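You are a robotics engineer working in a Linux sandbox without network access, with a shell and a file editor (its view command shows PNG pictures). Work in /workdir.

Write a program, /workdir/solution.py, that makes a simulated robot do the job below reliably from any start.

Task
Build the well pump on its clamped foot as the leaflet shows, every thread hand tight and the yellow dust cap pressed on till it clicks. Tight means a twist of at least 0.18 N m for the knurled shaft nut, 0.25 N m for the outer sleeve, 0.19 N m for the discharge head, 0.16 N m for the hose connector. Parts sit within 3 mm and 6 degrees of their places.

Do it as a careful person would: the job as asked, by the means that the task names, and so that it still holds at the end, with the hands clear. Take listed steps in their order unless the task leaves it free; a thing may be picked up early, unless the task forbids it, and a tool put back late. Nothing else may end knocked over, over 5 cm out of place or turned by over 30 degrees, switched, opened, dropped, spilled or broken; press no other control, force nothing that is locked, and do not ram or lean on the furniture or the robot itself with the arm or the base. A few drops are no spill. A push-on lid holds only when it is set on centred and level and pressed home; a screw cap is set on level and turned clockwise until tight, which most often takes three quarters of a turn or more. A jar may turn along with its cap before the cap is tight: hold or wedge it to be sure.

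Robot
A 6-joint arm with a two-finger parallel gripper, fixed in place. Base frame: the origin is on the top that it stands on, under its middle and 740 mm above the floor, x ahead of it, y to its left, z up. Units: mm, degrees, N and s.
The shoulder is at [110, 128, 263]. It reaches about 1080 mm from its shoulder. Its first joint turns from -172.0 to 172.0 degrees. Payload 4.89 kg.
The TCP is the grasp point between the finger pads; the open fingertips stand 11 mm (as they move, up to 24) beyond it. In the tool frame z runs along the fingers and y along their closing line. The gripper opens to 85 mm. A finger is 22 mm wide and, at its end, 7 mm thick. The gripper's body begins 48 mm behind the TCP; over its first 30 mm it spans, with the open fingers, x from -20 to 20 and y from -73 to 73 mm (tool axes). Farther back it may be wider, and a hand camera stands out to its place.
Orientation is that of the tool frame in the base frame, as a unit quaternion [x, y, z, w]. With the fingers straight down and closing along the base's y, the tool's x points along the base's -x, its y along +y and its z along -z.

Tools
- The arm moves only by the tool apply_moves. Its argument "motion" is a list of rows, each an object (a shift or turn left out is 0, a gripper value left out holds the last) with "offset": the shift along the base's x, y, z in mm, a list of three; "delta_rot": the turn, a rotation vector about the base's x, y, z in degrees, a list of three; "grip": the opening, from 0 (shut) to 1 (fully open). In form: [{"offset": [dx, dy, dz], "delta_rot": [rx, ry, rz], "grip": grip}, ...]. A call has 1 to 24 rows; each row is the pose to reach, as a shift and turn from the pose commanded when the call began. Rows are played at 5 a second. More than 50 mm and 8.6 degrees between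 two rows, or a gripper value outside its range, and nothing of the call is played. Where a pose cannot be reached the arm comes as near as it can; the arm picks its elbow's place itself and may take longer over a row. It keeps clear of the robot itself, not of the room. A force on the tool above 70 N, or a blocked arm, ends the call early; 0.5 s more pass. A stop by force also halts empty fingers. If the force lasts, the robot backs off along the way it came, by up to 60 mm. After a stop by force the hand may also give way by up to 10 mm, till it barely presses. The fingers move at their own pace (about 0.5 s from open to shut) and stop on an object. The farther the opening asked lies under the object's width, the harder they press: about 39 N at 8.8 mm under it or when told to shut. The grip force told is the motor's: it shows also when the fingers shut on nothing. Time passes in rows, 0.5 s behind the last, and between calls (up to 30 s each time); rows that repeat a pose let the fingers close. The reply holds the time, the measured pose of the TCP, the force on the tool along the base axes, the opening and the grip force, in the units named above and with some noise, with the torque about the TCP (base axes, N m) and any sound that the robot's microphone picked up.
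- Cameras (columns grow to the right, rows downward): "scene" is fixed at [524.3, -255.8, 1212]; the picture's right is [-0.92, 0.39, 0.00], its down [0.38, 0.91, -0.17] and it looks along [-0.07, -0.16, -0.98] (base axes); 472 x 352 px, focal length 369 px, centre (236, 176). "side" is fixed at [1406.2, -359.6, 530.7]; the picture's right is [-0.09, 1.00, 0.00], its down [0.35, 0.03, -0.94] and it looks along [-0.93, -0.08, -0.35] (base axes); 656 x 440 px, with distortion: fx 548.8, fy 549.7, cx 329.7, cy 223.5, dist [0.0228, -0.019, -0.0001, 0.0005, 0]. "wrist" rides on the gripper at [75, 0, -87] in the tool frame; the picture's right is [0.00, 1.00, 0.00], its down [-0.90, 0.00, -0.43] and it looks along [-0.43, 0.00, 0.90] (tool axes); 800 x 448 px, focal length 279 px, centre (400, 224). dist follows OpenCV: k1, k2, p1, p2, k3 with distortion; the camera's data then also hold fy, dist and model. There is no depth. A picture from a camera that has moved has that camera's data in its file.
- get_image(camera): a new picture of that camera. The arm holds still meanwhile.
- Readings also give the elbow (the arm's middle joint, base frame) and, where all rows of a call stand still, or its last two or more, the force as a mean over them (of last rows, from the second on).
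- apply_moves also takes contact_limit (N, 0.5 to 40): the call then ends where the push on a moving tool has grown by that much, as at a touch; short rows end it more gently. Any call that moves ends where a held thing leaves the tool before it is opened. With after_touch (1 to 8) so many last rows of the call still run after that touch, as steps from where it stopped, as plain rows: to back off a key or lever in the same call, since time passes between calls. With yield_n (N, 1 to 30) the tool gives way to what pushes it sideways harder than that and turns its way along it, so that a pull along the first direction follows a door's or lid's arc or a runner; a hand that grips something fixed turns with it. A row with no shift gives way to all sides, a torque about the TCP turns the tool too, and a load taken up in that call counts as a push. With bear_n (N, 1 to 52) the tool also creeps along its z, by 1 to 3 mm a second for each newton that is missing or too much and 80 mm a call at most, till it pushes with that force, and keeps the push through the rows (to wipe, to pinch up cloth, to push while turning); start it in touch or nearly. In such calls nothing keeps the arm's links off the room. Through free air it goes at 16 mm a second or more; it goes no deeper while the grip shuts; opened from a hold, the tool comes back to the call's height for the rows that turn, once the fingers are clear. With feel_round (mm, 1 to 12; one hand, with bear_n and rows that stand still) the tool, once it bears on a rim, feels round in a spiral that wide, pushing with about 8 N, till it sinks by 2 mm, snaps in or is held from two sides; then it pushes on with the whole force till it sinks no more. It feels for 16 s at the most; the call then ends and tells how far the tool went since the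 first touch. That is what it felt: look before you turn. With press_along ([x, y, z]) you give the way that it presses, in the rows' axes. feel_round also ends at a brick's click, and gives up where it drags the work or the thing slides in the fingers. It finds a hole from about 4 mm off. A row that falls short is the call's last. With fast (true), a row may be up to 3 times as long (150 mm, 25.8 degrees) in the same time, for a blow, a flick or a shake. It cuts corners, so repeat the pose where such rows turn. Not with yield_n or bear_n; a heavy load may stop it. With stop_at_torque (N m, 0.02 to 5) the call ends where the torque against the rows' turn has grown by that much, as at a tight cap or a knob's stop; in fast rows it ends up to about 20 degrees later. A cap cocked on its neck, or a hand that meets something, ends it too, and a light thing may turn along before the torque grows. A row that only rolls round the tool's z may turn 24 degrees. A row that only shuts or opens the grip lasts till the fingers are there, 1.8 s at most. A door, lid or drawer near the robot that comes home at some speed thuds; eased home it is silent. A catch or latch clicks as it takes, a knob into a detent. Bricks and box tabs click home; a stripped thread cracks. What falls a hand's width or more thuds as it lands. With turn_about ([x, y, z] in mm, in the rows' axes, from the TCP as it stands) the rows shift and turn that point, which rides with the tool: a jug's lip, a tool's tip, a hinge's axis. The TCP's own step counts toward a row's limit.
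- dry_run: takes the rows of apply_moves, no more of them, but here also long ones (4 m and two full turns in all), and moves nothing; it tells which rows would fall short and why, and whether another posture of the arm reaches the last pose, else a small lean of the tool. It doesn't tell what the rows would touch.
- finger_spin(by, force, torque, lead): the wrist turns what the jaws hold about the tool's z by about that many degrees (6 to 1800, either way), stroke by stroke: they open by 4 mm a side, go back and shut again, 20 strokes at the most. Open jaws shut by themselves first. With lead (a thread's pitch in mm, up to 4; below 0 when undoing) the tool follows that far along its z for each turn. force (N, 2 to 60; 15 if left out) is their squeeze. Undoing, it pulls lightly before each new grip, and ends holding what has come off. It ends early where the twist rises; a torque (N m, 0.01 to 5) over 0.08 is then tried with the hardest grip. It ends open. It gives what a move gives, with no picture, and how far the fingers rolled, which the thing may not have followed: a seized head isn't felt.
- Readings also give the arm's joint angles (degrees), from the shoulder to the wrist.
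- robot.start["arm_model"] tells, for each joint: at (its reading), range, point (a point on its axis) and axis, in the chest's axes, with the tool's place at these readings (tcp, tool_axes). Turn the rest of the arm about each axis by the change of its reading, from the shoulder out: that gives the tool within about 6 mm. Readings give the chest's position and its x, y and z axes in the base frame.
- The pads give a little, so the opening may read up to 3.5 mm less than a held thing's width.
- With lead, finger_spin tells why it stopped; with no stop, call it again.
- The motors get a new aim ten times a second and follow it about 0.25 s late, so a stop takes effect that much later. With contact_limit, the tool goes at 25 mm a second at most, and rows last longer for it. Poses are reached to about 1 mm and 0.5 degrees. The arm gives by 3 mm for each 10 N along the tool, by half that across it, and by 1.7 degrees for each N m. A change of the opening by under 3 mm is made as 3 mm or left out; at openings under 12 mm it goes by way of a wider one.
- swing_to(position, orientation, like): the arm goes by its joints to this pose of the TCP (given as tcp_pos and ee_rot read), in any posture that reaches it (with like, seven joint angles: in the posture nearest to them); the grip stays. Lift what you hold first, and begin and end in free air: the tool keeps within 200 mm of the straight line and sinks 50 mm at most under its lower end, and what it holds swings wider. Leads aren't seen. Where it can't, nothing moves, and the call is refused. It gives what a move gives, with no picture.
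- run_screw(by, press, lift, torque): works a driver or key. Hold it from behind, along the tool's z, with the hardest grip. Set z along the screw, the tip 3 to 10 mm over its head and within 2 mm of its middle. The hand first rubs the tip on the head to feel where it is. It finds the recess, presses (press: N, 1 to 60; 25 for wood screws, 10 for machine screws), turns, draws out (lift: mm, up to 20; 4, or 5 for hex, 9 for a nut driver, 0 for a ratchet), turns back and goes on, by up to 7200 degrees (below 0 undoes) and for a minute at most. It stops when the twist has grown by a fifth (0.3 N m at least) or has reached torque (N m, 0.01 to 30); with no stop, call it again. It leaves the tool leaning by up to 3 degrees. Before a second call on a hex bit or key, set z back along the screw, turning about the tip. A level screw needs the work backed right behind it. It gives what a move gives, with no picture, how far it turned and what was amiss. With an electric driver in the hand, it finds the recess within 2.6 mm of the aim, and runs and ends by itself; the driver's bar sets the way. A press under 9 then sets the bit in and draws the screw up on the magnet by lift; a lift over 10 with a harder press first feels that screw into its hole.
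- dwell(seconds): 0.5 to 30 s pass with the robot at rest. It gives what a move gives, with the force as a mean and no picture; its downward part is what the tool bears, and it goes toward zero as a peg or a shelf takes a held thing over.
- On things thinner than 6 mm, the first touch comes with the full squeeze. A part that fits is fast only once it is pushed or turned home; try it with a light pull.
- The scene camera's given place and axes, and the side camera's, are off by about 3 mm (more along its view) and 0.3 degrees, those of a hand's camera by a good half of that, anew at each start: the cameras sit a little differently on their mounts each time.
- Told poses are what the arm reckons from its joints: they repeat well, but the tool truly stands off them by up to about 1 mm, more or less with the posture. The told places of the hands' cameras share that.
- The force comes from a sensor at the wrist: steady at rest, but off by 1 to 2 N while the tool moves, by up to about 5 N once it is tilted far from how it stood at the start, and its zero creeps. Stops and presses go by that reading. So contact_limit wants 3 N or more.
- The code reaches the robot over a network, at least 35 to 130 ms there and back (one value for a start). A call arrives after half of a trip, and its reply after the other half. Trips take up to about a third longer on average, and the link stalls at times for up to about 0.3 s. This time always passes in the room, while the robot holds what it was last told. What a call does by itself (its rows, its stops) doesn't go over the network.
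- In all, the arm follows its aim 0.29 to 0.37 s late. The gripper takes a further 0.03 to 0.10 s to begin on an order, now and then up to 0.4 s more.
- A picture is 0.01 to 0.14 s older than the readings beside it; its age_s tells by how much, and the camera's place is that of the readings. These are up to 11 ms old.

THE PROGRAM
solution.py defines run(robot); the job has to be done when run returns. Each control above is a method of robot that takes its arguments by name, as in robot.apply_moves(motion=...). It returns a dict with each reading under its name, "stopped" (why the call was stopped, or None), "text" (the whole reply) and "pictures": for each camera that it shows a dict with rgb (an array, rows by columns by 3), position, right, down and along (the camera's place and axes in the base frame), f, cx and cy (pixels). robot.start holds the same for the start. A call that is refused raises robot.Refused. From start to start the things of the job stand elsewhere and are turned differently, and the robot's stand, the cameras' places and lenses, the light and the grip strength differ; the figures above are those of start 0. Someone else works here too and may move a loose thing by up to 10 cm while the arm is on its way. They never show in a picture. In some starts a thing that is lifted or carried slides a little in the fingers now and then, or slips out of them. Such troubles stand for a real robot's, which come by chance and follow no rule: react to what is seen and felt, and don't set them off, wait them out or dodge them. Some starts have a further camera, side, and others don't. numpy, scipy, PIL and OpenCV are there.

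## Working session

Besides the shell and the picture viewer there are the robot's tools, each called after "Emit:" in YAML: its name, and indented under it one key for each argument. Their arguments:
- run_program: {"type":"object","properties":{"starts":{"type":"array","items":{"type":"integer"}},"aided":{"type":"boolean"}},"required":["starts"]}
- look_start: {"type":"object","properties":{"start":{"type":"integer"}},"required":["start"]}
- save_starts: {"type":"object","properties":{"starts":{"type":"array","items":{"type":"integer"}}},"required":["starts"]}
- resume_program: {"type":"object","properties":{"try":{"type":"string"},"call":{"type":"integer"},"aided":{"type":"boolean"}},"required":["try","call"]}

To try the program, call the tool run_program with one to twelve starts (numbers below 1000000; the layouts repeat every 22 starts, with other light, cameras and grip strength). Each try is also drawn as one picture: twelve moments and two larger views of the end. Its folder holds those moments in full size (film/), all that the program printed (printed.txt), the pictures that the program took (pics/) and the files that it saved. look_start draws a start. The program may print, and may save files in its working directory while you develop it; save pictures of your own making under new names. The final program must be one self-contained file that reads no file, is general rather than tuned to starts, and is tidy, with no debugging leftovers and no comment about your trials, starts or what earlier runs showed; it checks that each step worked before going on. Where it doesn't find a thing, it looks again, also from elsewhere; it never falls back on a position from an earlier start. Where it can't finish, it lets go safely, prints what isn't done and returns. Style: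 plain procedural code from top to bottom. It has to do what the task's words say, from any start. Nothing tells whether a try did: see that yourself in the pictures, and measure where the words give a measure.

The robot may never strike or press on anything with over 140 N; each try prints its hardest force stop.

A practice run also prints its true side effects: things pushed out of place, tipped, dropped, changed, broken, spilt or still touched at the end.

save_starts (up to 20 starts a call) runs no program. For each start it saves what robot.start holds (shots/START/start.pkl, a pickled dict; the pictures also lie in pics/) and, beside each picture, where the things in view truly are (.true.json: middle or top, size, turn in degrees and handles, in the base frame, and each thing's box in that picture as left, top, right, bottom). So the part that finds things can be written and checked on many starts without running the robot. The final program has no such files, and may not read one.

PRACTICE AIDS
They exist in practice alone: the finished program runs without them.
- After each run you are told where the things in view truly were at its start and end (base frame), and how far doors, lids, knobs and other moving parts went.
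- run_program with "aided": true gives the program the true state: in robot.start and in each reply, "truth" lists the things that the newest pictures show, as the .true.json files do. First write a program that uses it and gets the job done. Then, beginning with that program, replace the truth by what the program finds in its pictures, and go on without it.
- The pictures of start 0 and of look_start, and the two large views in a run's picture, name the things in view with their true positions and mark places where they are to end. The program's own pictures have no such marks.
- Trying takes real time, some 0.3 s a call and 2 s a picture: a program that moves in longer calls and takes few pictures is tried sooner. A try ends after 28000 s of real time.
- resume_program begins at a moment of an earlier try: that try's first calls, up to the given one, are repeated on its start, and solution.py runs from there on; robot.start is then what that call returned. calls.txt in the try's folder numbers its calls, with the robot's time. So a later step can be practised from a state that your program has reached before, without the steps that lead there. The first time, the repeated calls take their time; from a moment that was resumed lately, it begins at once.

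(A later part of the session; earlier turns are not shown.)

Emit:
run_program:
  starts: [144,150,129,130,132,133,134,135,136,137,138,139]

```text
start 144: the program ran to its end; ended at 2013 s after 1752 calls; force stops 0; side effects: none; picture: runs/041_start144/film.png
truly, at the start (base frame, mm): strainer ring middle [120.0, -292.0, 11.0], turned -65.0 degrees; stage impeller middle [30.0, -464.0, 5.0], turned 179.0 degrees; diffuser bowl middle [202.0, -463.0, 10.0], turned -75.0 degrees; stage impeller middle [212.0, -709.0, 5.0], turned -65.0 degrees; diffuser bowl middle [186.0, -784.0, 10.0], turned 177.0 degrees; stage impeller middle [-52.0, -684.0, 5.0], turned -71.0 degrees; diffuser bowl middle [174.0, -577.0, 10.0], turned -83.0 degrees; stage impeller middle [-2.0, -857.0, 5.0], turned -46.0 degrees; diffuser bowl middle [304.0, -694.0, 10.0], turned -83.0 degrees; bearing spider middle [18.0, -737.0, 6.0], turned 173.0 degrees; shaft bush middle [123.0, -710.0, 9.0], turned 97.0 degrees; valve poppet middle [291.0, -207.0, 17.0], turned 134.0 degrees; knurled shaft nut middle [136.0, -486.0, 5.0], turned 158.0 degrees; outer sleeve middle [-70.0, -364.0, 30.0], turned -168.0 degrees; discharge head middle [273.0, -335.0, 18.0], turned -154.0 degrees; hose connector middle [3.0, -541.0, 16.0], turned -167.0 degrees
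truly, at the end (base frame, mm): strainer ring middle [99.0, -411.0, 33.0], turned -98.0 degrees; stage impeller middle [100.0, -410.0, 62.0], turned 86.0 degrees; diffuser bowl middle [99.0, -411.0, 64.0], turned -77.0 degrees; stage impeller middle [100.0, -410.0, 96.0], turned -32.0 degrees; diffuser bowl middle [100.0, -410.0, 115.0], turned 159.0 degrees; stage impeller middle [100.0, -410.0, 79.0], turned -31.0 degrees; diffuser bowl middle [100.0, -410.0, 81.0], turned -100.0 degrees; stage impeller middle [100.0, -410.0, 113.0], turned -92.0 degrees; diffuser bowl middle [100.0, -410.0, 98.0], turned -101.0 degrees; bearing spider middle [99.0, -410.0, 128.0], turned 165.0 degrees; shaft bush middle [100.0, -411.0, 134.0], turned 94.0 degrees; valve poppet middle [291.0, -207.0, 17.0], turned 134.0 degrees; knurled shaft nut middle [100.0, -410.0, 147.0], turned 93.0 degrees; outer sleeve middle [-70.0, -364.0, 30.0], turned -168.0 degrees; discharge head middle [273.0, -335.0, 18.0], turned -154.0 degrees; hose connector middle [267.0, -559.0, 15.0], turned -47.0 degrees

start 150: the program ran to its end; ended at 2518 s after 2258 calls; force stops 0; side effects: none; picture: runs/041_start150/film.png
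truly, at the start (base frame, mm): strainer ring middle [393.0, -541.0, 11.0], turned 104.0 degrees; stage impeller middle [239.0, -585.0, 5.0], turned 103.0 degrees; diffuser bowl middle [448.0, -425.0, 10.0], turned -72.0 degrees; stage impeller middle [557.0, -493.0, 5.0], turned 11.0 degrees; diffuser bowl middle [499.0, -812.0, 10.0], turned 71.0 degrees; stage impeller middle [376.0, -338.0, 5.0], turned 120.0 degrees; diffuser bowl middle [472.0, -621.0, 10.0], turned 130.0 degrees; stage impeller middle [624.0, -690.0, 5.0], turned -46.0 degrees; diffuser bowl middle [597.0, -566.0, 10.0], turned 80.0 degrees; bearing spider middle [222.0, -478.0, 6.0], turned -6.0 degrees; shaft bush middle [507.0, -693.0, 9.0], turned 34.0 degrees; valve poppet middle [366.0, -404.0, 17.0], turned -29.0 degrees; knurled shaft nut middle [89.0, -291.0, 5.0], turned -120.0 degrees; outer sleeve middle [202.0, -370.0, 30.0], turned -133.0 degrees; discharge head middle [217.0, -229.0, 18.0], turned 15.0 degrees; hose connector middle [524.0, -374.0, 16.0], turned -64.0 degrees
truly, at the end (base frame, mm): strainer ring middle [289.0, -432.0, 33.0], turned 135.0 degrees; stage impeller middle [290.0, -431.0, 79.0], turned -165.0 degrees; diffuser bowl middle [290.0, -432.0, 64.0], turned -87.0 degrees; stage impeller middle [290.0, -431.0, 96.0], turned 15.0 degrees; diffuser bowl middle [290.0, -432.0, 115.0], turned -51.0 degrees; stage impeller middle [290.0, -432.0, 62.0], turned 136.0 degrees; diffuser bowl middle [291.0, -432.0, 81.0], turned 114.0 degrees; stage impeller middle [290.0, -432.0, 113.0], turned 14.0 degrees; diffuser bowl middle [290.0, -432.0, 98.0], turned 64.0 degrees; bearing spider middle [290.0, -431.0, 128.0], turned 35.0 degrees; shaft bush middle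 [290.0, -431.0, 134.0], turned 45.0 degrees; valve poppet middle [289.0, -432.0, 190.0], turned -73.0 degrees; knurled shaft nut middle [290.0, -431.0, 147.0], turned -141.0 degrees; outer sleeve middle [290.0, -431.0, 106.0], turned 52.0 degrees; discharge head middle [290.0, -431.0, 176.0], turned 7.0 degrees; hose connector middle [290.0, -431.0, 208.0], turned 20.0 degrees

start 129: the program ran to its end; ended at 1388 s after 715 calls; force stops 0; side effects: none; picture: runs/041_start129/film.png
truly, at the start (base frame, mm): strainer ring middle [595.0, -532.0, 11.0], turned -159.0 degrees; stage impeller middle [333.0, -273.0, 5.0], turned 20.0 degrees; diffuser bowl middle [546.0, -324.0, 10.0], turned 97.0 degrees; stage impeller middle [834.0, -394.0, 5.0], turned -123.0 degrees; diffuser bowl middle [471.0, -132.0, 10.0], turned 176.0 degrees; stage impeller middle [641.0, -386.0, 5.0], turned -130.0 degrees; diffuser bowl middle [684.0, -623.0, 10.0], turned -24.0 degrees; stage impeller middle [720.0, -266.0, 5.0], turned 109.0 degrees; diffuser bowl middle [745.0, -357.0, 10.0], turned -12.0 degrees; bearing spider middle [550.0, -454.0, 6.0], turned -134.0 degrees; shaft bush middle [546.0, -176.0, 9.0], turned 30.0 degrees; valve poppet middle [401.0, -66.0, 17.0], turned -145.0 degrees; knurled shaft nut middle [586.0, -236.0, 5.0], turned -132.0 degrees; outer sleeve middle [543.0, -66.0, 30.0], turned -165.0 degrees; discharge head middle [209.0, -245.0, 18.0], turned 171.0 degrees; hose connector middle [363.0, -125.0, 16.0], turned -153.0 degrees
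truly, at the end (base frame, mm): strainer ring middle [432.0, -220.0, 33.0], turned -143.0 degrees; stage impeller middle [432.0, -219.0, 62.0], turned -43.0 degrees; diffuser bowl middle [431.0, -219.0, 81.0], turned 88.0 degrees; stage impeller middle [431.0, -219.0, 113.0], turned -44.0 degrees; diffuser bowl middle [431.0, -220.0, 64.0], turned 57.0 degrees; stage impeller middle [431.0, -219.0, 79.0], turned -163.0 degrees; diffuser bowl middle [432.0, -219.0, 115.0], turned -95.0 degrees; stage impeller middle [431.0, -219.0, 97.0], turned 74.0 degrees; diffuser bowl middle [431.0, -219.0, 98.0], turned -27.0 degrees; bearing spider middle [432.0, -219.0, 128.0], turned -135.0 degrees; shaft bush middle [432.0, -219.0, 134.0], turned 13.0 degrees; valve poppet middle [431.0, -218.0, 190.0], turned -12.0 degrees; knurled shaft nut middle [431.0, -219.0, 147.0], turned 151.0 degrees; outer sleeve middle [431.0, -219.0, 106.0], turned 69.0 degrees; discharge head middle [431.0, -219.0, 176.0], turned 131.0 degrees; hose connector middle [431.0, -219.0, 208.0], turned -11.0 degrees

start 130: the program ran to its end; ended at 1598 s after 995 calls; force stops 0; side effects: none; picture: runs/041_start130/film.png
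truly, at the start (base frame, mm): strainer ring middle [308.0, -297.0, 11.0], turned 27.0 degrees; stage impeller middle [342.0, -661.0, 5.0], turned -86.0 degrees; diffuser bowl middle [410.0, -368.0, 10.0], turned -167.0 degrees; stage impeller middle [418.0, -469.0, 5.0], turned -121.0 degrees; diffuser bowl middle [210.0, -733.0, 10.0], turned 109.0 degrees; stage impeller middle [182.0, -445.0, 5.0], turned 105.0 degrees; diffuser bowl middle [175.0, -863.0, 10.0], turned -132.0 degrees; stage impeller middle [428.0, -668.0, 5.0], turned 44.0 degrees; diffuser bowl middle [307.0, -575.0, 10.0], turned 7.0 degrees; bearing spider middle [153.0, -573.0, 6.0], turned -179.0 degrees; shaft bush middle [273.0, -756.0, 9.0], turned -22.0 degrees; valve poppet middle [325.0, -200.0, 16.0], turned -129.0 degrees; knurled shaft nut middle [360.0, -84.0, 5.0], turned -139.0 degrees; outer sleeve middle [469.0, -247.0, 29.0], turned 69.0 degrees; discharge head middle [73.0, -333.0, 17.0], turned -124.0 degrees; hose connector middle [381.0, -580.0, 16.0], turned -158.0 degrees
truly, at the end (base frame, mm): strainer ring middle [301.0, -409.0, 33.0], turned -96.0 degrees; stage impeller middle [300.0, -410.0, 96.0], turned -92.0 degrees; diffuser bowl middle [300.0, -410.0, 64.0], turned 176.0 degrees; stage impeller middle [300.0, -410.0, 79.0], turned -150.0 degrees; diffuser bowl middle [300.0, -410.0, 98.0], turned 93.0 degrees; stage impeller middle [300.0, -410.0, 62.0], turned 149.0 degrees; diffuser bowl middle [300.0, -410.0, 115.0], turned 166.0 degrees; stage impeller middle [300.0, -410.0, 113.0], turned 29.0 degrees; diffuser bowl middle [300.0, -410.0, 81.0], turned 65.0 degrees; bearing spider middle [300.0, -410.0, 128.0], turned -167.0 degrees; shaft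 bush middle [300.0, -409.0, 134.0], turned -26.0 degrees; valve poppet middle [300.0, -410.0, 190.0], turned -40.0 degrees; knurled shaft nut middle [300.0, -410.0, 147.0], turned -177.0 degrees; outer sleeve middle [300.0, -410.0, 106.0], turned 104.0 degrees; discharge head middle [300.0, -410.0, 176.0], turned -137.0 degrees; hose connector middle [300.0, -410.0, 208.0], turned 5.0 degrees

start 132: the program ran to its end; ended at 1440 s after 785 calls; force stops 0; side effects: none; picture: runs/041_start132/film.png
truly, at the start (base frame, mm): strainer ring middle [631.0, -478.0, 11.0], turned -64.0 degrees; stage impeller middle [460.0, -353.0, 5.0], turned -10.0 degrees; diffuser bowl middle [414.0, -485.0, 10.0], turned 84.0 degrees; stage impeller middle [421.0, -268.0, 5.0], turned 22.0 degrees; diffuser bowl middle [357.0, -370.0, 10.0], turned 25.0 degrees; stage impeller middle [525.0, -499.0, 5.0], turned -146.0 degrees; diffuser bowl middle [407.0, -654.0, 10.0], turned -60.0 degrees; stage impeller middle [570.0, -586.0, 5.0], turned 144.0 degrees; diffuser bowl middle [529.0, -838.0, 10.0], turned 61.0 degrees; bearing spider middle [644.0, -810.0, 6.0], turned 80.0 degrees; shaft bush middle [719.0, -732.0, 9.0], turned 76.0 degrees; valve poppet middle [232.0, -257.0, 17.0], turned -82.0 degrees; knurled shaft nut middle [115.0, -305.0, 5.0], turned -1.0 degrees; outer sleeve middle [123.0, -504.0, 30.0], turned -168.0 degrees; discharge head middle [16.0, -294.0, 18.0], turned 171.0 degrees; hose connector middle [341.0, -558.0, 16.0], turned -56.0 degrees
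truly, at the end (base frame, mm): strainer ring middle [290.0, -432.0, 33.0], turned -94.0 degrees; stage impeller middle [290.0, -432.0, 62.0], turned -44.0 degrees; diffuser bowl middle [290.0, -432.0, 81.0], turned 68.0 degrees; stage impeller middle [290.0, -431.0, 79.0], turned 15.0 degrees; diffuser bowl middle [290.0, -432.0, 64.0], turned -21.0 degrees; stage impeller middle [290.0, -431.0, 96.0], turned -166.0 degrees; diffuser bowl middle [290.0, -432.0, 98.0], turned -78.0 degrees; stage impeller middle [290.0, -432.0, 113.0], turned 136.0 degrees; diffuser bowl middle [290.0, -432.0, 115.0], turned -77.0 degrees; bearing spider middle [290.0, -431.0, 128.0], turned -168.0 degrees; shaft bush middle [291.0, -431.0, 134.0], turned 173.0 degrees; valve poppet middle [290.0, -431.0, 190.0], turned -81.0 degrees; knurled shaft nut middle [290.0, -431.0, 147.0], turned -9.0 degrees; outer sleeve middle [290.0, -431.0, 106.0], turned -68.0 degrees; discharge head middle [290.0, -431.0, 176.0], turned 121.0 degrees; hose connector middle [290.0, -431.0, 208.0], turned 18.0 degrees

start 133: the program ran to its end; ended at 1305 s after 718 calls; force stops 0; side effects: none; picture: runs/041_start133/film.png
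truly, at the start (base frame, mm): strainer ring middle [633.0, -300.0, 11.0], turned -42.0 degrees; stage impeller middle [383.0, -359.0, 5.0], turned -46.0 degrees; diffuser bowl middle [269.0, -315.0, 10.0], turned 38.0 degrees; stage impeller middle [430.0, -481.0, 5.0], turned 144.0 degrees; diffuser bowl middle [401.0, -174.0, 10.0], turned -79.0 degrees; stage impeller middle [561.0, -414.0, 5.0], turned -65.0 degrees; diffuser bowl middle [685.0, -384.0, 10.0], turned 76.0 degrees; stage impeller middle [517.0, -517.0, 5.0], turned 129.0 degrees; diffuser bowl middle [463.0, -311.0, 10.0], turned 47.0 degrees; bearing spider middle [614.0, -520.0, 6.0], turned -30.0 degrees; shaft bush middle [421.0, -569.0, 9.0], turned 170.0 degrees; valve poppet middle [375.0, -23.0, 17.0], turned 122.0 degrees; knurled shaft nut middle [402.0, -420.0, 5.0], turned 122.0 degrees; outer sleeve middle [213.0, -182.0, 30.0], turned -51.0 degrees; discharge head middle [295.0, -76.0, 18.0], turned -104.0 degrees; hose connector middle [183.0, -377.0, 16.0], turned 51.0 degrees
truly, at the end (base frame, mm): strainer ring middle [325.0, -254.0, 33.0], turned -77.0 degrees; stage impeller middle [326.0, -255.0, 62.0], turned -46.0 degrees; diffuser bowl middle [326.0, -255.0, 64.0], turned 68.0 degrees; stage impeller middle [325.0, -255.0, 79.0], turned 133.0 degrees; diffuser bowl middle [325.0, -255.0, 81.0], turned -110.0 degrees; stage impeller middle [325.0, -255.0, 96.0], turned -104.0 degrees; diffuser bowl middle [325.0, -254.0, 115.0], turned 44.0 degrees; stage impeller middle [326.0, -255.0, 113.0], turned 134.0 degrees; diffuser bowl middle [325.0, -254.0, 98.0], turned 31.0 degrees; bearing spider middle [326.0, -254.0, 128.0], turned -47.0 degrees; shaft bush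 middle [325.0, -254.0, 134.0], turned 167.0 degrees; valve poppet middle [325.0, -255.0, 190.0], turned 91.0 degrees; knurled shaft nut middle [325.0, -254.0, 147.0], turned 58.0 degrees; outer sleeve middle [325.0, -254.0, 106.0], turned 172.0 degrees; discharge head middle [325.0, -254.0, 176.0], turned -107.0 degrees; hose connector middle [325.0, -254.0, 208.0], turned -25.0 degrees

start 134: the program ran to its end; ended at 1543 s after 1017 calls; force stops 1, the hardest at 70 N; side effects: none; picture: runs/041_start134/film.png
truly, at the start (base frame, mm): strainer ring middle [277.0, -485.0, 11.0], turned -128.0 degrees; stage impeller middle [416.0, -207.0, 5.0], turned 173.0 degrees; diffuser bowl middle [229.0, -54.0, 10.0], turned 26.0 degrees; stage impeller middle [579.0, -583.0, 5.0], turned 39.0 degrees; diffuser bowl middle [563.0, -477.0, 10.0], turned 130.0 degrees; stage impeller middle [385.0, -576.0, 5.0], turned 6.0 degrees; diffuser bowl middle [485.0, -388.0, 10.0], turned -174.0 degrees; stage impeller middle [575.0, -334.0, 5.0], turned 172.0 degrees; diffuser bowl middle [389.0, -374.0, 10.0], turned -132.0 degrees; bearing spider middle [663.0, -616.0, 6.0], turned 163.0 degrees; shaft bush middle [669.0, -407.0, 9.0], turned -121.0 degrees; valve poppet middle [270.0, -151.0, 17.0], turned -130.0 degrees; knurled shaft nut middle [356.0, -262.0, 5.0], turned 59.0 degrees; outer sleeve middle [231.0, -409.0, 30.0], turned -174.0 degrees; discharge head middle [100.0, -259.0, 18.0], turned -68.0 degrees; hose connector middle [397.0, -132.0, 16.0], turned 135.0 degrees
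truly, at the end (base frame, mm): strainer ring middle [290.0, -290.0, 33.0], turned -98.0 degrees; stage impeller middle [290.0, -290.0, 62.0], turned 135.0 degrees; diffuser bowl middle [290.0, -290.0, 98.0], turned -23.0 degrees; stage impeller middle [290.0, -290.0, 113.0], turned 16.0 degrees; diffuser bowl middle [290.0, -290.0, 115.0], turned 114.0 degrees; stage impeller middle [290.0, -290.0, 96.0], turned -42.0 degrees; diffuser bowl middle [290.0, -291.0, 81.0], turned 171.0 degrees; stage impeller middle [290.0, -290.0, 79.0], turned 134.0 degrees; diffuser bowl middle [290.0, -290.0, 64.0], turned -132.0 degrees; bearing spider middle [290.0, -290.0, 128.0], turned -152.0 degrees; shaft bush middle [291.0, -290.0, 134.0], turned -152.0 degrees; valve poppet middle [290.0, -290.0, 190.0], turned -135.0 degrees; knurled shaft nut middle [290.0, -290.0, 147.0], turned -114.0 degrees; outer sleeve middle [290.0, -290.0, 106.0], turned 6.0 degrees; discharge head middle [290.0, -290.0, 176.0], turned -76.0 degrees; hose connector middle [290.0, -290.0, 208.0], turned -42.0 degrees

start 135: the program ran to its end; ended at 1461 s after 830 calls; force stops 0; side effects: none; picture: runs/041_start135/film.png
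truly, at the start (base frame, mm): strainer ring middle [556.0, -651.0, 11.0], turned 57.0 degrees; stage impeller middle [479.0, -524.0, 5.0], turned 86.0 degrees; diffuser bowl middle [534.0, -447.0, 10.0], turned -149.0 degrees; stage impeller middle [658.0, -642.0, 5.0], turned 24.0 degrees; diffuser bowl middle [279.0, -564.0, 10.0], turned 179.0 degrees; stage impeller middle [393.0, -484.0, 5.0], turned 24.0 degrees; diffuser bowl middle [632.0, -518.0, 10.0], turned -176.0 degrees; stage impeller middle [495.0, -774.0, 5.0], turned -70.0 degrees; diffuser bowl middle [656.0, -800.0, 10.0], turned -162.0 degrees; bearing spider middle [440.0, -361.0, 6.0], turned -71.0 degrees; shaft bush middle [585.0, -569.0, 9.0], turned -117.0 degrees; valve poppet middle [127.0, -344.0, 17.0], turned -20.0 degrees; knurled shaft nut middle [352.0, -394.0, 5.0], turned 55.0 degrees; outer sleeve middle [304.0, -254.0, 30.0], turned 158.0 degrees; discharge head middle [187.0, -392.0, 18.0], turned -48.0 degrees; hose connector middle [216.0, -314.0, 16.0], turned -44.0 degrees
truly, at the end (base frame, mm): strainer ring middle [290.0, -432.0, 33.0], turned 71.0 degrees; stage impeller middle [290.0, -431.0, 79.0], turned 75.0 degrees; diffuser bowl middle [290.0, -432.0, 81.0], turned -165.0 degrees; stage impeller middle [290.0, -432.0, 113.0], turned 74.0 degrees; diffuser bowl middle [290.0, -432.0, 64.0], turned 179.0 degrees; stage impeller middle [290.0, -432.0, 62.0], turned 13.0 degrees; diffuser bowl middle [290.0, -432.0, 98.0], turned -147.0 degrees; stage impeller middle [290.0, -432.0, 96.0], turned 73.0 degrees; diffuser bowl middle [290.0, -432.0, 115.0], turned -48.0 degrees; bearing spider middle [290.0, -432.0, 128.0], turned -88.0 degrees; shaft bush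 middle [290.0, -432.0, 134.0], turned -133.0 degrees; valve poppet middle [290.0, -432.0, 190.0], turned 8.0 degrees; knurled shaft nut middle [290.0, -431.0, 147.0], turned -118.0 degrees; outer sleeve middle [290.0, -431.0, 106.0], turned 106.0 degrees; discharge head middle [290.0, -431.0, 176.0], turned -79.0 degrees; hose connector middle [290.0, -431.0, 208.0], turned 19.0 degrees

start 136: the program ran to its end; ended at 1565 s after 963 calls; force stops 0; side effects: none; picture: runs/041_start136/film.png
truly, at the start (base frame, mm): strainer ring middle [476.0, -574.0, 11.0], turned 93.0 degrees; stage impeller middle [488.0, -337.0, 5.0], turned -158.0 degrees; diffuser bowl middle [508.0, -757.0, 10.0], turned 52.0 degrees; stage impeller middle [396.0, -462.0, 5.0], turned 105.0 degrees; diffuser bowl middle [204.0, -524.0, 10.0], turned 101.0 degrees; stage impeller middle [407.0, -901.0, 5.0], turned 47.0 degrees; diffuser bowl middle [313.0, -727.0, 10.0], turned -94.0 degrees; stage impeller middle [331.0, -848.0, 5.0], turned -157.0 degrees; diffuser bowl middle [302.0, -547.0, 10.0], turned -43.0 degrees; bearing spider middle [170.0, -737.0, 6.0], turned -71.0 degrees; shaft bush middle [157.0, -836.0, 9.0], turned -58.0 degrees; valve poppet middle [368.0, -290.0, 16.0], turned 140.0 degrees; knurled shaft nut middle [414.0, -383.0, 5.0], turned -66.0 degrees; outer sleeve middle [192.0, -270.0, 29.0], turned -1.0 degrees; discharge head middle [111.0, -366.0, 17.0], turned -55.0 degrees; hose connector middle [357.0, -152.0, 16.0], turned -170.0 degrees
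truly, at the end (base frame, mm): strainer ring middle [299.0, -410.0, 33.0], turned 92.0 degrees; stage impeller middle [300.0, -410.0, 79.0], turned 150.0 degrees; diffuser bowl middle [299.0, -410.0, 115.0], turned 113.0 degrees; stage impeller middle [300.0, -410.0, 62.0], turned 89.0 degrees; diffuser bowl middle [300.0, -409.0, 81.0], turned 116.0 degrees; stage impeller middle [300.0, -410.0, 113.0], turned 150.0 degrees; diffuser bowl middle [300.0, -409.0, 98.0], turned -93.0 degrees; stage impeller middle [300.0, -410.0, 96.0], turned -88.0 degrees; diffuser bowl middle [300.0, -409.0, 64.0], turned -42.0 degrees; bearing spider middle [299.0, -410.0, 128.0], turned -55.0 degrees; shaft bush middle [299.0, -410.0, 133.0], turned -102.0 degrees; valve poppet middle [301.0, -410.0, 190.0], turned -129.0 degrees; knurled shaft nut middle [300.0, -410.0, 147.0], turned 166.0 degrees; outer sleeve middle [300.0, -410.0, 106.0], turned 124.0 degrees; discharge head middle [300.0, -410.0, 176.0], turned -19.0 degrees; hose connector middle [300.0, -410.0, 208.0], turned -9.0 degrees

start 137: the program ran to its end; ended at 1392 s after 796 calls; force stops 0; side effects: none; picture: runs/041_start137/film.png
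truly, at the start (base frame, mm): strainer ring middle [439.0, -273.0, 11.0], turned -93.0 degrees; stage impeller middle [549.0, -198.0, 5.0], turned 34.0 degrees; diffuser bowl middle [636.0, -135.0, 10.0], turned -58.0 degrees; stage impeller middle [928.0, -89.0, 5.0], turned 168.0 degrees; diffuser bowl middle [759.0, -304.0, 10.0], turned -164.0 degrees; stage impeller middle [629.0, -294.0, 5.0], turned -171.0 degrees; diffuser bowl middle [617.0, 24.0, 10.0], turned 119.0 degrees; stage impeller middle [879.0, 11.0, 5.0], turned -19.0 degrees; diffuser bowl middle [756.0, 26.0, 10.0], turned -19.0 degrees; bearing spider middle [793.0, -150.0, 6.0], turned 108.0 degrees; shaft bush middle [750.0, -229.0, 9.0], turned 52.0 degrees; valve poppet middle [347.0, -110.0, 17.0], turned -1.0 degrees; knurled shaft nut middle [459.0, 32.0, 5.0], turned -71.0 degrees; outer sleeve middle [315.0, -240.0, 30.0], turned 75.0 degrees; discharge head middle [182.0, -248.0, 18.0], turned 162.0 degrees; hose connector middle [582.0, -51.0, 16.0], turned -4.0 degrees
truly, at the end (base frame, mm): strainer ring middle [460.0, -150.0, 33.0], turned -78.0 degrees; stage impeller middle [460.0, -150.0, 62.0], turned 0.0 degrees; diffuser bowl middle [461.0, -150.0, 64.0], turned -70.0 degrees; stage impeller middle [460.0, -150.0, 113.0], turned 179.0 degrees; diffuser bowl middle [461.0, -150.0, 98.0], turned 179.0 degrees; stage impeller middle [460.0, -150.0, 79.0], turned 179.0 degrees; diffuser bowl middle [460.0, -150.0, 81.0], turned 60.0 degrees; stage impeller middle [460.0, -150.0, 96.0], turned 0.0 degrees; diffuser bowl middle [460.0, -150.0, 115.0], turned -51.0 degrees; bearing spider middle [460.0, -150.0, 128.0], turned 90.0 degrees; shaft bush middle [460.0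, -150.0, 134.0], turned 33.0 degrees; valve poppet middle [460.0, -151.0, 190.0], turned -1.0 degrees; knurled shaft nut middle [460.0, -150.0, 147.0], turned -108.0 degrees; outer sleeve middle [460.0, -150.0, 106.0], turned 85.0 degrees; discharge head middle [460.0, -150.0, 176.0], turned -154.0 degrees; hose connector middle [460.0, -150.0, 208.0], turned 32.0 degrees

start 138: the program ran to its end; ended at 1427 s after 807 calls; force stops 0; side effects: none; picture: runs/041_start138/film.png
truly, at the start (base frame, mm): strainer ring middle [559.0, -211.0, 11.0], turned 44.0 degrees; stage impeller middle [571.0, -28.0, 5.0], turned -128.0 degrees; diffuser bowl middle [705.0, 43.0, 10.0], turned 92.0 degrees; stage impeller middle [855.0, 42.0, 5.0], turned -126.0 degrees; diffuser bowl middle [794.0, -240.0, 10.0], turned 107.0 degrees; stage impeller middle [918.0, -49.0, 5.0], turned 143.0 degrees; diffuser bowl middle [653.0, -189.0, 10.0], turned 170.0 degrees; stage impeller middle [780.0, -16.0, 5.0], turned -123.0 degrees; diffuser bowl middle [761.0, -98.0, 10.0], turned -160.0 degrees; bearing spider middle [897.0, -127.0, 6.0], turned 112.0 degrees; shaft bush middle [693.0, -43.0, 9.0], turned -7.0 degrees; valve poppet middle [383.0, -339.0, 17.0], turned 74.0 degrees; knurled shaft nut middle [361.0, -171.0, 5.0], turned 102.0 degrees; outer sleeve middle [459.0, -41.0, 30.0], turned 176.0 degrees; discharge head middle [293.0, -53.0, 18.0], turned 91.0 degrees; hose connector middle [474.0, -240.0, 16.0], turned 139.0 degrees
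truly, at the end (base frame, mm): strainer ring middle [460.0, -150.0, 33.0], turned 43.0 degrees; stage impeller middle [460.0, -150.0, 62.0], turned -120.0 degrees; diffuser bowl middle [461.0, -150.0, 98.0], turned 61.0 degrees; stage impeller middle [460.0, -150.0, 96.0], turned -179.0 degrees; diffuser bowl middle [461.0, -151.0, 115.0], turned 91.0 degrees; stage impeller middle [460.0, -150.0, 113.0], turned 179.0 degrees; diffuser bowl middle [461.0, -150.0, 64.0], turned 170.0 degrees; stage impeller middle [460.0, -150.0, 79.0], turned 179.0 degrees; diffuser bowl middle [460.0, -151.0, 81.0], turned -177.0 degrees; bearing spider middle [460.0, -150.0, 128.0], turned 138.0 degrees; shaft bush middle [460.0, -150.0, 134.0], turned -26.0 degrees; valve poppet middle [460.0, -150.0, 190.0], turned 71.0 degrees; knurled shaft nut middle [460.0, -150.0, 147.0], turned 66.0 degrees; outer sleeve middle [460.0, -150.0, 106.0], turned 130.0 degrees; discharge head middle [460.0, -150.0, 176.0], turned 102.0 degrees; hose connector middle [460.0, -150.0, 208.0], turned 48.0 degrees

start 139: the program ran to its end; ended at 1436 s after 854 calls; force stops 0; side effects: none; picture: runs/041_start139/film.png
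truly, at the start (base frame, mm): strainer ring middle [391.0, -609.0, 11.0], turned 87.0 degrees; stage impeller middle [382.0, -478.0, 5.0], turned 2.0 degrees; diffuser bowl middle [491.0, -356.0, 10.0], turned -11.0 degrees; stage impeller middle [503.0, -579.0, 5.0], turned 74.0 degrees; diffuser bowl middle [267.0, -502.0, 10.0], turned -140.0 degrees; stage impeller middle [253.0, -899.0, 5.0], turned 177.0 degrees; diffuser bowl middle [176.0, -472.0, 10.0], turned 60.0 degrees; stage impeller middle [228.0, -790.0, 5.0], turned 36.0 degrees; diffuser bowl middle [376.0, -720.0, 10.0], turned 92.0 degrees; bearing spider middle [217.0, -589.0, 6.0], turned -173.0 degrees; shaft bush middle [262.0, -668.0, 9.0], turned -122.0 degrees; valve poppet middle [418.0, -350.0, 16.0], turned 24.0 degrees; knurled shaft nut middle [320.0, -292.0, 5.0], turned 129.0 degrees; outer sleeve middle [189.0, -317.0, 29.0], turned -151.0 degrees; discharge head middle [177.0, -138.0, 17.0], turned 73.0 degrees; hose connector middle [425.0, -56.0, 16.0], turned 160.0 degrees
truly, at the end (base frame, mm): strainer ring middle [300.0, -410.0, 33.0], turned 86.0 degrees; stage impeller middle [300.0, -410.0, 62.0], turned -31.0 degrees; diffuser bowl middle [300.0, -411.0, 98.0], turned -41.0 degrees; stage impeller middle [300.0, -410.0, 79.0], turned 32.0 degrees; diffuser bowl middle [300.0, -410.0, 64.0], turned -124.0 degrees; stage impeller middle [300.0, -410.0, 113.0], turned 90.0 degrees; diffuser bowl middle [300.0, -410.0, 81.0], turned 75.0 degrees; stage impeller middle [300.0, -410.0, 96.0], turned 89.0 degrees; diffuser bowl middle [300.0, -410.0, 115.0], turned 91.0 degrees; bearing spider middle [300.0, -410.0, 128.0], turned -159.0 degrees; shaft bush middle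 [300.0, -410.0, 134.0], turned -121.0 degrees; valve poppet middle [300.0, -410.0, 190.0], turned 114.0 degrees; knurled shaft nut middle [300.0, -410.0, 147.0], turned 94.0 degrees; outer sleeve middle [300.0, -410.0, 106.0], turned 116.0 degrees; discharge head middle [300.0, -410.0, 176.0], turned 4.0 degrees; hose connector middle [300.0, -410.0, 208.0], turned 79.0 degrees
```

```bash
cd /workdir && ./sm 041; for d in runs/041_*; do echo $d dry $(grep -c '^dry' $d/printed.txt) noroute $(grep -c '^no route' $d/printed.txt) body $(grep -c 'out of reach' $d/printed.txt); done; ./pr 041_start144 210 | head -40
```

```text
041_start129: retries 1 lost  early  | The pump is built.
041_start130: retries 0 lost  early  | The pump is built.
041_start132: retries 1 lost  early  | The pump is built.
041_start133: retries 0 lost  early sleeve  | The pump is built.
041_start134: retries 1 lost  early  | The pump is built.
041_start135: retries 1 lost  early  | The pump is built.
041_start136: retries 3 lost ring impeller sleeve  early  | The pump is built.
041_start137: retries 1 lost head  early  | The pump is built.
041_start138: retries 1 lost  early  | The pump is built.
041_start139: retries 2 lost ring sleeve  early  | The pump is built.
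041_start144: retries 13 lost  early connector connector cap  | Stopped: the outer sleeve couldn't be fitted. Not fitted: outer sleeve
041_start150: retries 2 lost  early sleeve  | The pump is built.
runs/041_start129 dry 0 noroute 1 body 0
runs/041_start130 dry 129 noroute 12 body 0
runs/041_start132 dry 44 noroute 4 body 0
runs/041_start133 dry 22 noroute 2 body 0
runs/041_start134 dry 206 noroute 19 body 0
runs/041_start135 dry 99 noroute 9 body 0
runs/041_start136 dry 121 noroute 14 body 0
runs/041_start137 dry 110 noroute 10 body 0
runs/041_start138 dry 44 noroute 4 body 0
runs/041_start139 dry 99 noroute 9 body 1
runs/041_start144 dry 575 noroute 81 body 0
runs/041_start150 dry 1137 noroute 132 body 0
leaflet [-119.52 -698.65   84.39] 1.4
foot 0.92 [ 101.52 -412.64   87.48]
calib [ 100.63 -410.43    1.25   -0.14    2.13    0.      0.05   -0.09] res [-0.04  0.03  0.18 -0.18 -0.19  0.04 -0.05  0.11 -0.05 -0.06  0.15  0.07]
17 bus 1.00/-1 hea 1.00/-1 imp 1.00/-1 imp 0.98/-1 pop 0.97/-1 bow 0.97/-1 bow 0.97/-1 spi 0.96/-1 bow 0.95/-1 imp 0.95/-1 rin 0.94/-1 bow 0.94/-1 nut 0.92/-1 imp 0.89/-1 con 0.84/-1 cap 0.82/-1 sle 0.82/-1
EARLY hose connector [   2.61 -542.08   16.  ]
PICK [   2.49 -539.56   28.03] 284.36 -40.0 -3.2
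  picking hose connector [   8.17 -561.75   16.  ]
   L6 t 80.5 [5.6, -548.8, 39.2] F [-0.1, 1.0, 0.1] g 36.9 16.8 TOUCH 
RETRY
dry [ 160.67 -828.14  352.67] would fall short: row 23, 24 (row 23: joint 3 at its end (1 is at the shoulder); short by 5.0 mm and 302.0 degrees; another posture of the arm reaches
dry [ 160.67 -828.14  352.67] would fall short: row 23, 24 (row 23: joint 3 at its end (1 is at the shoulder); short by 5.0 mm and 302.0 degrees; another posture of the arm reaches
dry [ 160.67 -828.14  352.67] would fall short: row 23, 24 (row 23: joint 3 at its end (1 is at the shoulder); short by 5.0 mm and 302.0 degrees; another posture of the arm reaches
dry [ 160.67 -828.14  352.67] would fall short: row 23, 24 (row 23: joint 3 at its end (1 is at the shoulder); short by 5.0 mm and 302.0 degrees; another posture of the arm reaches
dry [ 160.67 -828.14  352.67] would fall short: row 23, 24 (row 23: joint 3 at its end (1 is at the shoulder); short by 5.0 mm and 302.0 degrees; another posture of the arm reaches
dry [ 160.67 -828.14  352.67] would fall short: row 23, 24 (row 23: joint 3 at its end (1 is at the shoulder); short by 5.0 mm and 302.0 degrees; another posture of the arm reaches
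dry [ 160.67 -828.14  352.67] would fall short: row 23, 24 (row 23: joint 3 at its end (1 is at the shoulder); short by 5.0 mm and 302.0 degrees; another posture of the arm reaches
dry [ 160.67 -828.14  352.67] would fall short: row 23, 24 (row 23: joint 3 at its end (1 is at the shoulder); short by 5.0 mm and 302.0 degrees; another posture of the arm reaches
dry [ 160.67 -828.14  352.67] would fall short: row 23, 24 (row 23: joint 3 at its end (1 is at the shoulder); short by 5.0 mm and 302.0 degrees; another posture of the arm reaches
dry [ 160.67 -828.14  352.67] would fall short: row 23, 24 (row 23: joint 3 at its end (1 is at the shoulder); short by 32.0 mm and 326.0 degrees; another posture of the arm reache
dry [ 160.67 -828.14  352.67] would fall short: row 21, 22, 23, 24 (row 21: joint 3 at its end (1 is at the shoulder); short by 4.0 mm and 331.0 degrees; another posture of the arm
no route [  68.04 -819.29  352.96] [ 160.67 -828.14  352.67]
17 bus 1.00/-1 hea 1.00/-1 imp 1.00/-1 imp 0.98/-1 pop 0.97/-1 spi 0.96/-1 bow 0.95/-1 bow 0.95/-1 bow 0.94/-1 bow 0.94/-1 rin 0.94/-1 imp 0.92/-1 nut 0.91/-1 imp 0.88/-1 con 0.83/-1 sle 0.83/-1 cap 0.82/-1
rim [ -0.23   0.82 -11.  ] 0.14 0.94
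PICK [ 123.2  -297.38   28.21] 300.0 -25.0 19.24
  picking strainer ring [ 120.55 -292.8     0.  ]
  grip [-0.88  1.12  0.  ] -0.32 0.94 57.7 32.1 y 1.0
   L6 t 139.5 part [ 0.1 -0.4 21.9] F [-0.5, 1.0, 1.2] g 57.7 31.8 TOUCH 
== DONE 1 t 143.0
EARLY hose connector [ -25.27 -559.98   16.  ]
PICK [ -22.28 -569.49   25.99] 300.0 -45.0 4.22
  picking hose connector [ -28.22 -581.75   16.  ]
PUT [ 265.9 -559.8    0. ] 26.75 tilt 90.54
   L5 t 183.4 part [ 153.3 -166.6   15.7] F [-0.2, 1.1, 0.2] g 36.9 31.8 TOUCH 
EARLY dust cap [  37.63 -372.58    8.5 ]
rim [ 0.62  2.9  -8.5 ] 0.1 0.88
PICK [  43.21 -368.81   29.74] 190.0 15.0 -6.93
  picking dust cap [  38.25 -369.68    0.  ]
  grip [-1.86  0.56  0.  ] -0.03 0.51 26.8 31.8 y 0.69
PUT [ 250.71 -407.58    0.  ] 26.44 tilt 0.38
   L5 t 230.8 part [150.    2.5  -0.2] F [0.2, -0.5, 0.8] g 26.8 31.8 TOUCH 
```

```bash
cd /workdir && ./pr 041_start144 170 | grep -v "302.0 deg\|short by [0-9.]* mm and [23][0-9][0-9].0 deg" | sed -n '/DONE 12/,$p' | head -40; cat runs/041_*/printed.txt | grep '^dry' | sed -E 's/.*\(row [0-9]+: ([^;]*); short by [0-9.]+ mm and ([0-9]+).*/\1 \2/' | awk '{n=$NF; $NF=""; print $0, (n>90?"big":"small")}' | cut -c1-70 | sort | uniq -c | sort -rn | head; grep -n -B6 -A6 "force on the tool\|stopped" runs/041_start134/printed.txt | grep -v "^[0-9]*.dry" | head -10;  ./pr 041_start139 220 | grep -B3 -A3 "out of reach"
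```

```text
== DONE 12 t 1030.1
band [ -68.31 -367.46  192.39] 0.28
RETRY
no route [  68.24 -819.25  352.48] [ 160.67 -828.14  352.67]
5 hea 1.00/-1 pop 0.97/-1 con 0.84/-1 cap 0.84/-1 sle 0.82/-1
band [ -68.59 -367.03  192.4 ] 0.26
RETRY
5 hea 1.00/-1 pop 0.97/-1 cap 0.84/-1 con 0.84/-1 sle 0.82/-1
band [ -68.61 -367.5   192.33] 0.27
RETRY
5 hea 1.00/-1 pop 0.97/-1 con 0.84/-1 cap 0.82/-1 sle 0.82/-1
band [ -68.61 -366.97  192.41] 0.29
RETRY
5 hea 1.00/-1 pop 0.97/-1 con 0.84/-1 sle 0.81/-1 cap 0.81/-1
dry [ 185.11 -752.97  352.67] would fall short: row 23, 24 (row 23: joint 6 at its end (1 is at the shoulder); short by 2.0 mm and 99.0 degrees; another posture of the ar
dry [ 185.11 -752.97  352.67] would fall short: row 23, 24 (row 23: joint 6 at its end (1 is at the shoulder); short by 2.0 mm and 99.0 degrees; another posture of the ar
dry [ 185.11 -752.97  352.67] would fall short: row 23, 24 (row 23: joint 6 at its end (1 is at the shoulder); short by 2.0 mm and 99.0 degrees; another posture of the ar
dry [ 185.11 -752.97  352.67] would fall short: row 23, 24 (row 23: joint 6 at its end (1 is at the shoulder); short by 2.0 mm and 99.0 degrees; another posture of the ar
dry [ 185.11 -752.97  352.67] would fall short: row 23, 24 (row 23: joint 6 at its end (1 is at the shoulder); short by 2.0 mm and 99.0 degrees; another posture of the ar
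dry [ 185.11 -752.97  352.67] would fall short: row 23, 24 (row 23: joint 6 at its end (1 is at the shoulder); short by 2.0 mm and 99.0 degrees; another posture of the ar
dry [ 185.11 -752.97  352.67] would fall short: row 23, 24 (row 23: joint 6 at its end (1 is at the shoulder); short by 2.0 mm and 99.0 degrees; another posture of the ar
dry [ 185.11 -752.97  352.67] would fall short: row 23, 24 (row 23: joint 6 at its end (1 is at the shoulder); short by 2.0 mm and 99.0 degrees; another posture of the ar
dry [ 185.11 -752.97  352.67] would fall short: row 23, 24 (row 23: joint 6 at its end (1 is at the shoulder); short by 2.0 mm and 99.0 degrees; another posture of the ar
dry [ 185.11 -752.97  352.67] would fall short: row 23, 24 (row 23: joint 6 at its end (1 is at the shoulder); short by 9.0 mm and 99.0 degrees; another posture of the ar
no route [ 258.01 -759.57  352.88] [ 185.11 -752.97  352.67]
dry [ 189.27 -710.68  352.67] would fall short: row 23, 24 (row 23: joint 6 at its end (1 is at the shoulder); short by 1.0 mm and 99.0 degrees; another posture of the ar
dry [ 189.27 -710.68  352.67] would fall short: row 23, 24 (row 23: joint 6 at its end (1 is at the shoulder); short by 1.0 mm and 99.0 degrees; another posture of the ar
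dry [ 189.27 -710.68  352.67] would fall short: row 23, 24 (row 23: joint 6 at its end (1 is at the shoulder); short by 1.0 mm and 99.0 degrees; another posture of the ar
dry [ 189.27 -710.68  352.67] would fall short: row 23, 24 (row 23: joint 6 at its end (1 is at the shoulder); short by 1.0 mm and 99.0 degrees; another posture of the ar
dry [ 189.27 -710.68  352.67] would fall short: row 23, 24 (row 23: joint 6 at its end (1 is at the shoulder); short by 1.0 mm and 99.0 degrees; another posture of the ar
dry [ 189.27 -710.68  352.67] would fall short: row 23, 24 (row 23: joint 6 at its end (1 is at the shoulder); short by 1.0 mm and 99.0 degrees; another posture of the ar
dry [ 189.27 -710.68  352.67] would fall short: row 23, 24 (row 23: joint 6 at its end (1 is at the shoulder); short by 1.0 mm and 99.0 degrees; another posture of the ar
dry [ 189.27 -710.68  352.67] would fall short: row 23, 24 (row 23: joint 6 at its end (1 is at the shoulder); short by 1.0 mm and 99.0 degrees; another posture of the ar
dry [ 189.27 -710.68  352.67] would fall short: row 23, 24 (row 23: joint 6 at its end (1 is at the shoulder); short by 1.0 mm and 99.0 degrees; another posture of the ar
dry [ 189.27 -710.68  352.67] would fall short: row 23, 24 (row 23: joint 6 at its end (1 is at the shoulder); short by 9.0 mm and 99.0 degrees; another posture of the ar
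no route [ 258.01 -759.57  352.88] [ 189.27 -710.68  352.67]
dry [ 193.42 -668.38  352.67] would fall short: row 23, 24 (row 23: joint 6 at its end (1 is at the shoulder); short by 1.0 mm and 99.0 degrees; another posture of the ar
dry [ 193.42 -668.38  352.67] would fall short: row 23, 24 (row 23: joint 6 at its end (1 is at the shoulder); short by 1.0 mm and 99.0 degrees; another posture of the ar
dry [ 193.42 -668.38  352.67] would fall short: row 23, 24 (row 23: joint 6 at its end (1 is at the shoulder); short by 1.0 mm and 99.0 degrees; another posture of the ar
dry [ 193.42 -668.38  352.67] would fall short: row 23, 24 (row 23: joint 6 at its end (1 is at the shoulder); short by 1.0 mm and 99.0 degrees; another posture of the ar
   1238 joint 6 at its end (1 is at the shoulder)  big
    872 joint 6 at its end (1 is at the shoulder)  small
    285 joint 3 at its end (1 is at the shoulder)  big
    180 the arm would meet the robot's body  big
     11 joint 1 at its end (1 is at the shoulder)  big
345-   {'bear_n': 8, 'feel_round': 2.5, 'press_along': [0, 0, -1]} t 929.9 part [ 0.4 -1.3 56. ] F [0.5, -0.2, -2.2] g 57.5 41.4 it sank and bears again, or is held from two sides ['the tool went since the first touch: [0.0, 0.0, 0.0]']
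346-   felt round t 929.9 part [ 0.4 -1.3 56. ] F [0.5, -0.2, -2.2] g 57.5 41.4 it sank and bears again, or is held from two sides ['the tool went since the first touch: [0.0, 0.0, 0.0]']
347-   {'contact_limit': 6} t 931.0 part [ 0.4 -1.3 56. ] F [-0.2, 0.2, -1.6] g 57.5 41.8 TOUCH 
348-   {'bear_n': 8, 'feel_round': 2.5, 'press_along': [0, 0, -1]} t 935.3 part [ 0.4 -1.3 55.9] F [0.6, 0.0, -2.1] g 57.5 42.0 it sank and bears again, or is held from two sides ['the tool went since the first touch: [0.0, 0.0, 0.0]']
349-   felt round t 935.3 part [ 0.4 -1.3 55.9] F [0.6, 0.0, -2.1] g 57.5 42.0 it sank and bears again, or is held from two sides ['the tool went since the first touch: [0.0, 0.0, 0.0]']
350-RETRY
351:    t 936.3 part [-0.2 -0.1 58.5] F [-0.2, -0.4, -3.8] g 57.5 41.8 the force on the tool passed its limit at 70 N (the readings are from after the stop) 
352-PUT [ 467.73 -442.67    0.  ] 26.99 tilt 0.16
353-   {'contact_limit': 5} t 944.3 part [ 177.5 -153.3   14.8] F [-0.6, 0.0, -1.8] g 57.5 42.4 TOUCH 
354-rim [ -0.64  -1.05 -62.08] -0.32 0.79
  grip [0.57 0.18 0.  ] -0.19 0.69 42.8 38.8 y 0.02
PUT [ 295.39 -657.42    0.  ] 26.76 tilt 0.23
   L5 t 1049.7 part [  -4.2 -248.3   -0.1] F [0.5, 1.6, -0.8] g 42.8 38.9 TOUCH 
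    t 1052.3 [303.5, -686.0, 65.3] F [0.3, 1.9, 1.6] g 56.4 0.0  ['out of reach, approached as far as the arm can: row 3 (row 3: joint 3 at its end (1 is at the shoulder); short by 18.0 mm and 0.0 degrees)']
rim [ -0.76   0.12 -17.61] -0.21 0.67
PICK [ 294.63 -657.3    40.27] 280.0 0.0 19.96
  picking discharge head [ 294.63 -657.3     0.  ]
```

```bash
cd /workdir && ./pr 041_start134 190 | grep -v '^dry\|^no route' | grep -n -B14 -A14 "70 N\|above\|exceed" | head -60; ./pr 041_start150 190 | grep -v '^dry' | cut -c1-60 | grep -n -A12 "EARLY\|RETRY" | head -70
```

```text
110-band [ 230.77 -410.62  186.15] 0.21
111-PICK [ 218.15 -411.98   34.16] -173.85 -30.0 -3.48
112-  picking outer sleeve [ 292.41 -403.97   29.5 ]
113-PUT [ 467.73 -442.67    0.  ] 18.68 tilt 0.02
114-   L5 t 893.5 part [ 178.6 -153.4    0.2] F [-3.1, 0.5, -3.4] g 57.5 41.7 TOUCH 
115-rim [  0.61  -0.98 -62.01] -0.32 0.83
116-PICK [ 468.34 -443.65  115.38] 300.0 0.0 19.99
117-  picking outer sleeve [ 468.34 -443.65    0.  ]
118-  grip [-3.01 -0.47  0.  ] -0.83 0.86 58.1 41.7 y -0.58
119-   L6 t 925.5 part [ 0.4 -1.5 56. ] F [-0.1, -1.0, -2.0] g 57.5 41.6 TOUCH 
120-   felt round t 929.9 part [ 0.4 -1.3 56. ] F [0.5, -0.2, -2.2] g 57.5 41.4 SANK ['went: [0.0, 0.0, 0.0]']
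121-   L6 t 931.0 part [ 0.4 -1.3 56. ] F [-0.2, 0.2, -1.6] g 57.5 41.8 TOUCH 
122-   felt round t 935.3 part [ 0.4 -1.3 55.9] F [0.6, 0.0, -2.1] g 57.5 42.0 SANK ['went: [0.0, 0.0, 0.0]']
123-RETRY
124:    t 936.3 part [-0.2 -0.1 58.5] F [-0.2, -0.4, -3.8] g 57.5 41.8 the force on the tool passed its limit at 70 N (the readings are from after the stop) 
125-PUT [ 467.73 -442.67    0.  ] 26.99 tilt 0.16
126-   L5 t 944.3 part [ 177.5 -153.3   14.8] F [-0.6, 0.0, -1.8] g 57.5 42.4 TOUCH 
127-rim [ -0.64  -1.05 -62.08] -0.32 0.79
128-PICK [ 467.09 -443.72  115.38] 300.0 0.0 19.99
129-  picking outer sleeve [ 467.09 -443.72    0.  ]
130-  grip [-2.7  -0.75  0.  ] -0.84 0.81 57.5 41.7 y -0.75
131-   L6 t 972.2 part [-0.2 -0.6 49.8] F [-0.2, -1.0, -2.4] g 57.5 41.8 TOUCH 
132-   spin t 1025.2 [289.5, -289.4, 162.6] F [-0.2, -0.5, 0.7] g 72.4 0.1  ['fingers rolled: 720.0']
133-   spin t 1084.9 [289.7, -289.9, 161.2] F [-0.5, -0.3, 0.9] g 72.1 0.0 TWIST ['fingers rolled: 691.0']
134-  twist [-0.21  0.15  0.47  0.72] 0.57 -0.02 57.5
135-   L4 t 1106.6 [290.1, -290.0, 187.9] F [-0.5, -1.0, 2.2] g 50.5 0.1 TOUCH 
136-  top -1.09
137-== DONE 13 t 1107.7
138-rim [  1.34  -0.39 -17.5 ] -0.37 0.72
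9:EARLY outer sleeve [ 205.47 -372.11   29.5 ]
10-band [ 201.68 -370.41  227.16] 0.22
11-PICK [ 194.88 -377.74   34.88] -132.84 0.0 8.04
12-no route [ 213.83 -340.94  184.49] [ 194.88 -377.74   79.88]
13-PICK [ 195.2  -377.4    34.86] -132.84 5.0 5.82
14-no route [ 213.83 -340.94  184.49] [ 195.2  -377.4    79.86]
15-PICK [ 194.56 -378.08   34.86] -132.84 -5.0 5.8
16-no route [ 213.83 -340.94  184.49] [ 194.56 -378.08   79.86]
17-PICK [ 194.88 -377.74   34.88] 47.16 0.0 5.69
18-  picking outer sleeve [ 243.84 -324.95   29.5 ]
19-no route [ 194.88 -377.74   84.88] [ 185.17 -334.73   65.57]
20-PUT [ 328.31 -628.03    0.  ] 24.76 tilt 89.86
21-   L5 t 111.4 part [  82.3 -240.6   29.1] F [0.1, -0.1, -2.5
--
322:RETRY
323-2 cap 0.91/-1 con 0.85/-1
324-PICK [ 512.26 -468.71   26.09] 136.44 -50.0 14.17
325-no route [ 546.14 -456.74  157.25] [ 512.26 -468.71   71.09]
326-PICK [ 512.93 -469.35   27.1 ] 136.44 -45.0 12.73
327-no route [ 546.14 -456.74  157.25] [ 512.93 -469.35   72.1 ]
328-PICK [ 513.66 -470.04   28.03] 136.44 -40.0 -0.86
329-no route [ 546.14 -456.74  157.25] [ 513.66 -470.04   73.03]
330-PICK [ 520.98 -477.     31.7 ] 316.44 0.0 19.65
331-  picking hose connector [ 544.89 -499.74   16.  ]
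332-PUT [ 529.8 -484.5    0. ] 25.8 tilt 90.32
333-   L5 t 1743.1 part [245.8 -73.4  15.4] F [0.3, -0.7, 0.0] g
334-EXAMINED hose connector [ 530.28 -485.17   17.21] tilt 89.44
--
487:RETRY
488-2 cap 0.93/-1 con 0.85/-1
489-PICK [ 524.11 -461.9    27.1 ] 105.32 -45.0 15.94
490-  picking hose connector [ 535.76 -504.44   16.  ]
491-no route [ 524.11 -461.9    77.1 ] [ 526.88 -473.68   74.11]
492-no route [ 524.11 -461.9    77.1 ] [ 516.52 -538.78   74.11]
493-no route [ 524.11 -461.9    77.1 ] [ 533.1  -515.59   74.11]
494-no route [ 524.11 -461.9    77.1 ] [ 499.74 -562.71   74.11]
495-PUT [ 526.47 -442.2     0.  ] 26.7 tilt 0.12
496-   L5 t 2319.9 part [236.6 -10.5   1.2] F [2.1, -0.6, 0.2] g
497-rim [ -0.61  -0.4  -21.53] -0.52 1.0
498-PICK [ 525.87 -442.6    45.7 ] 300.0 0.0 19.89
499-  picking hose connector [ 525.87 -442.6     0.  ]
```

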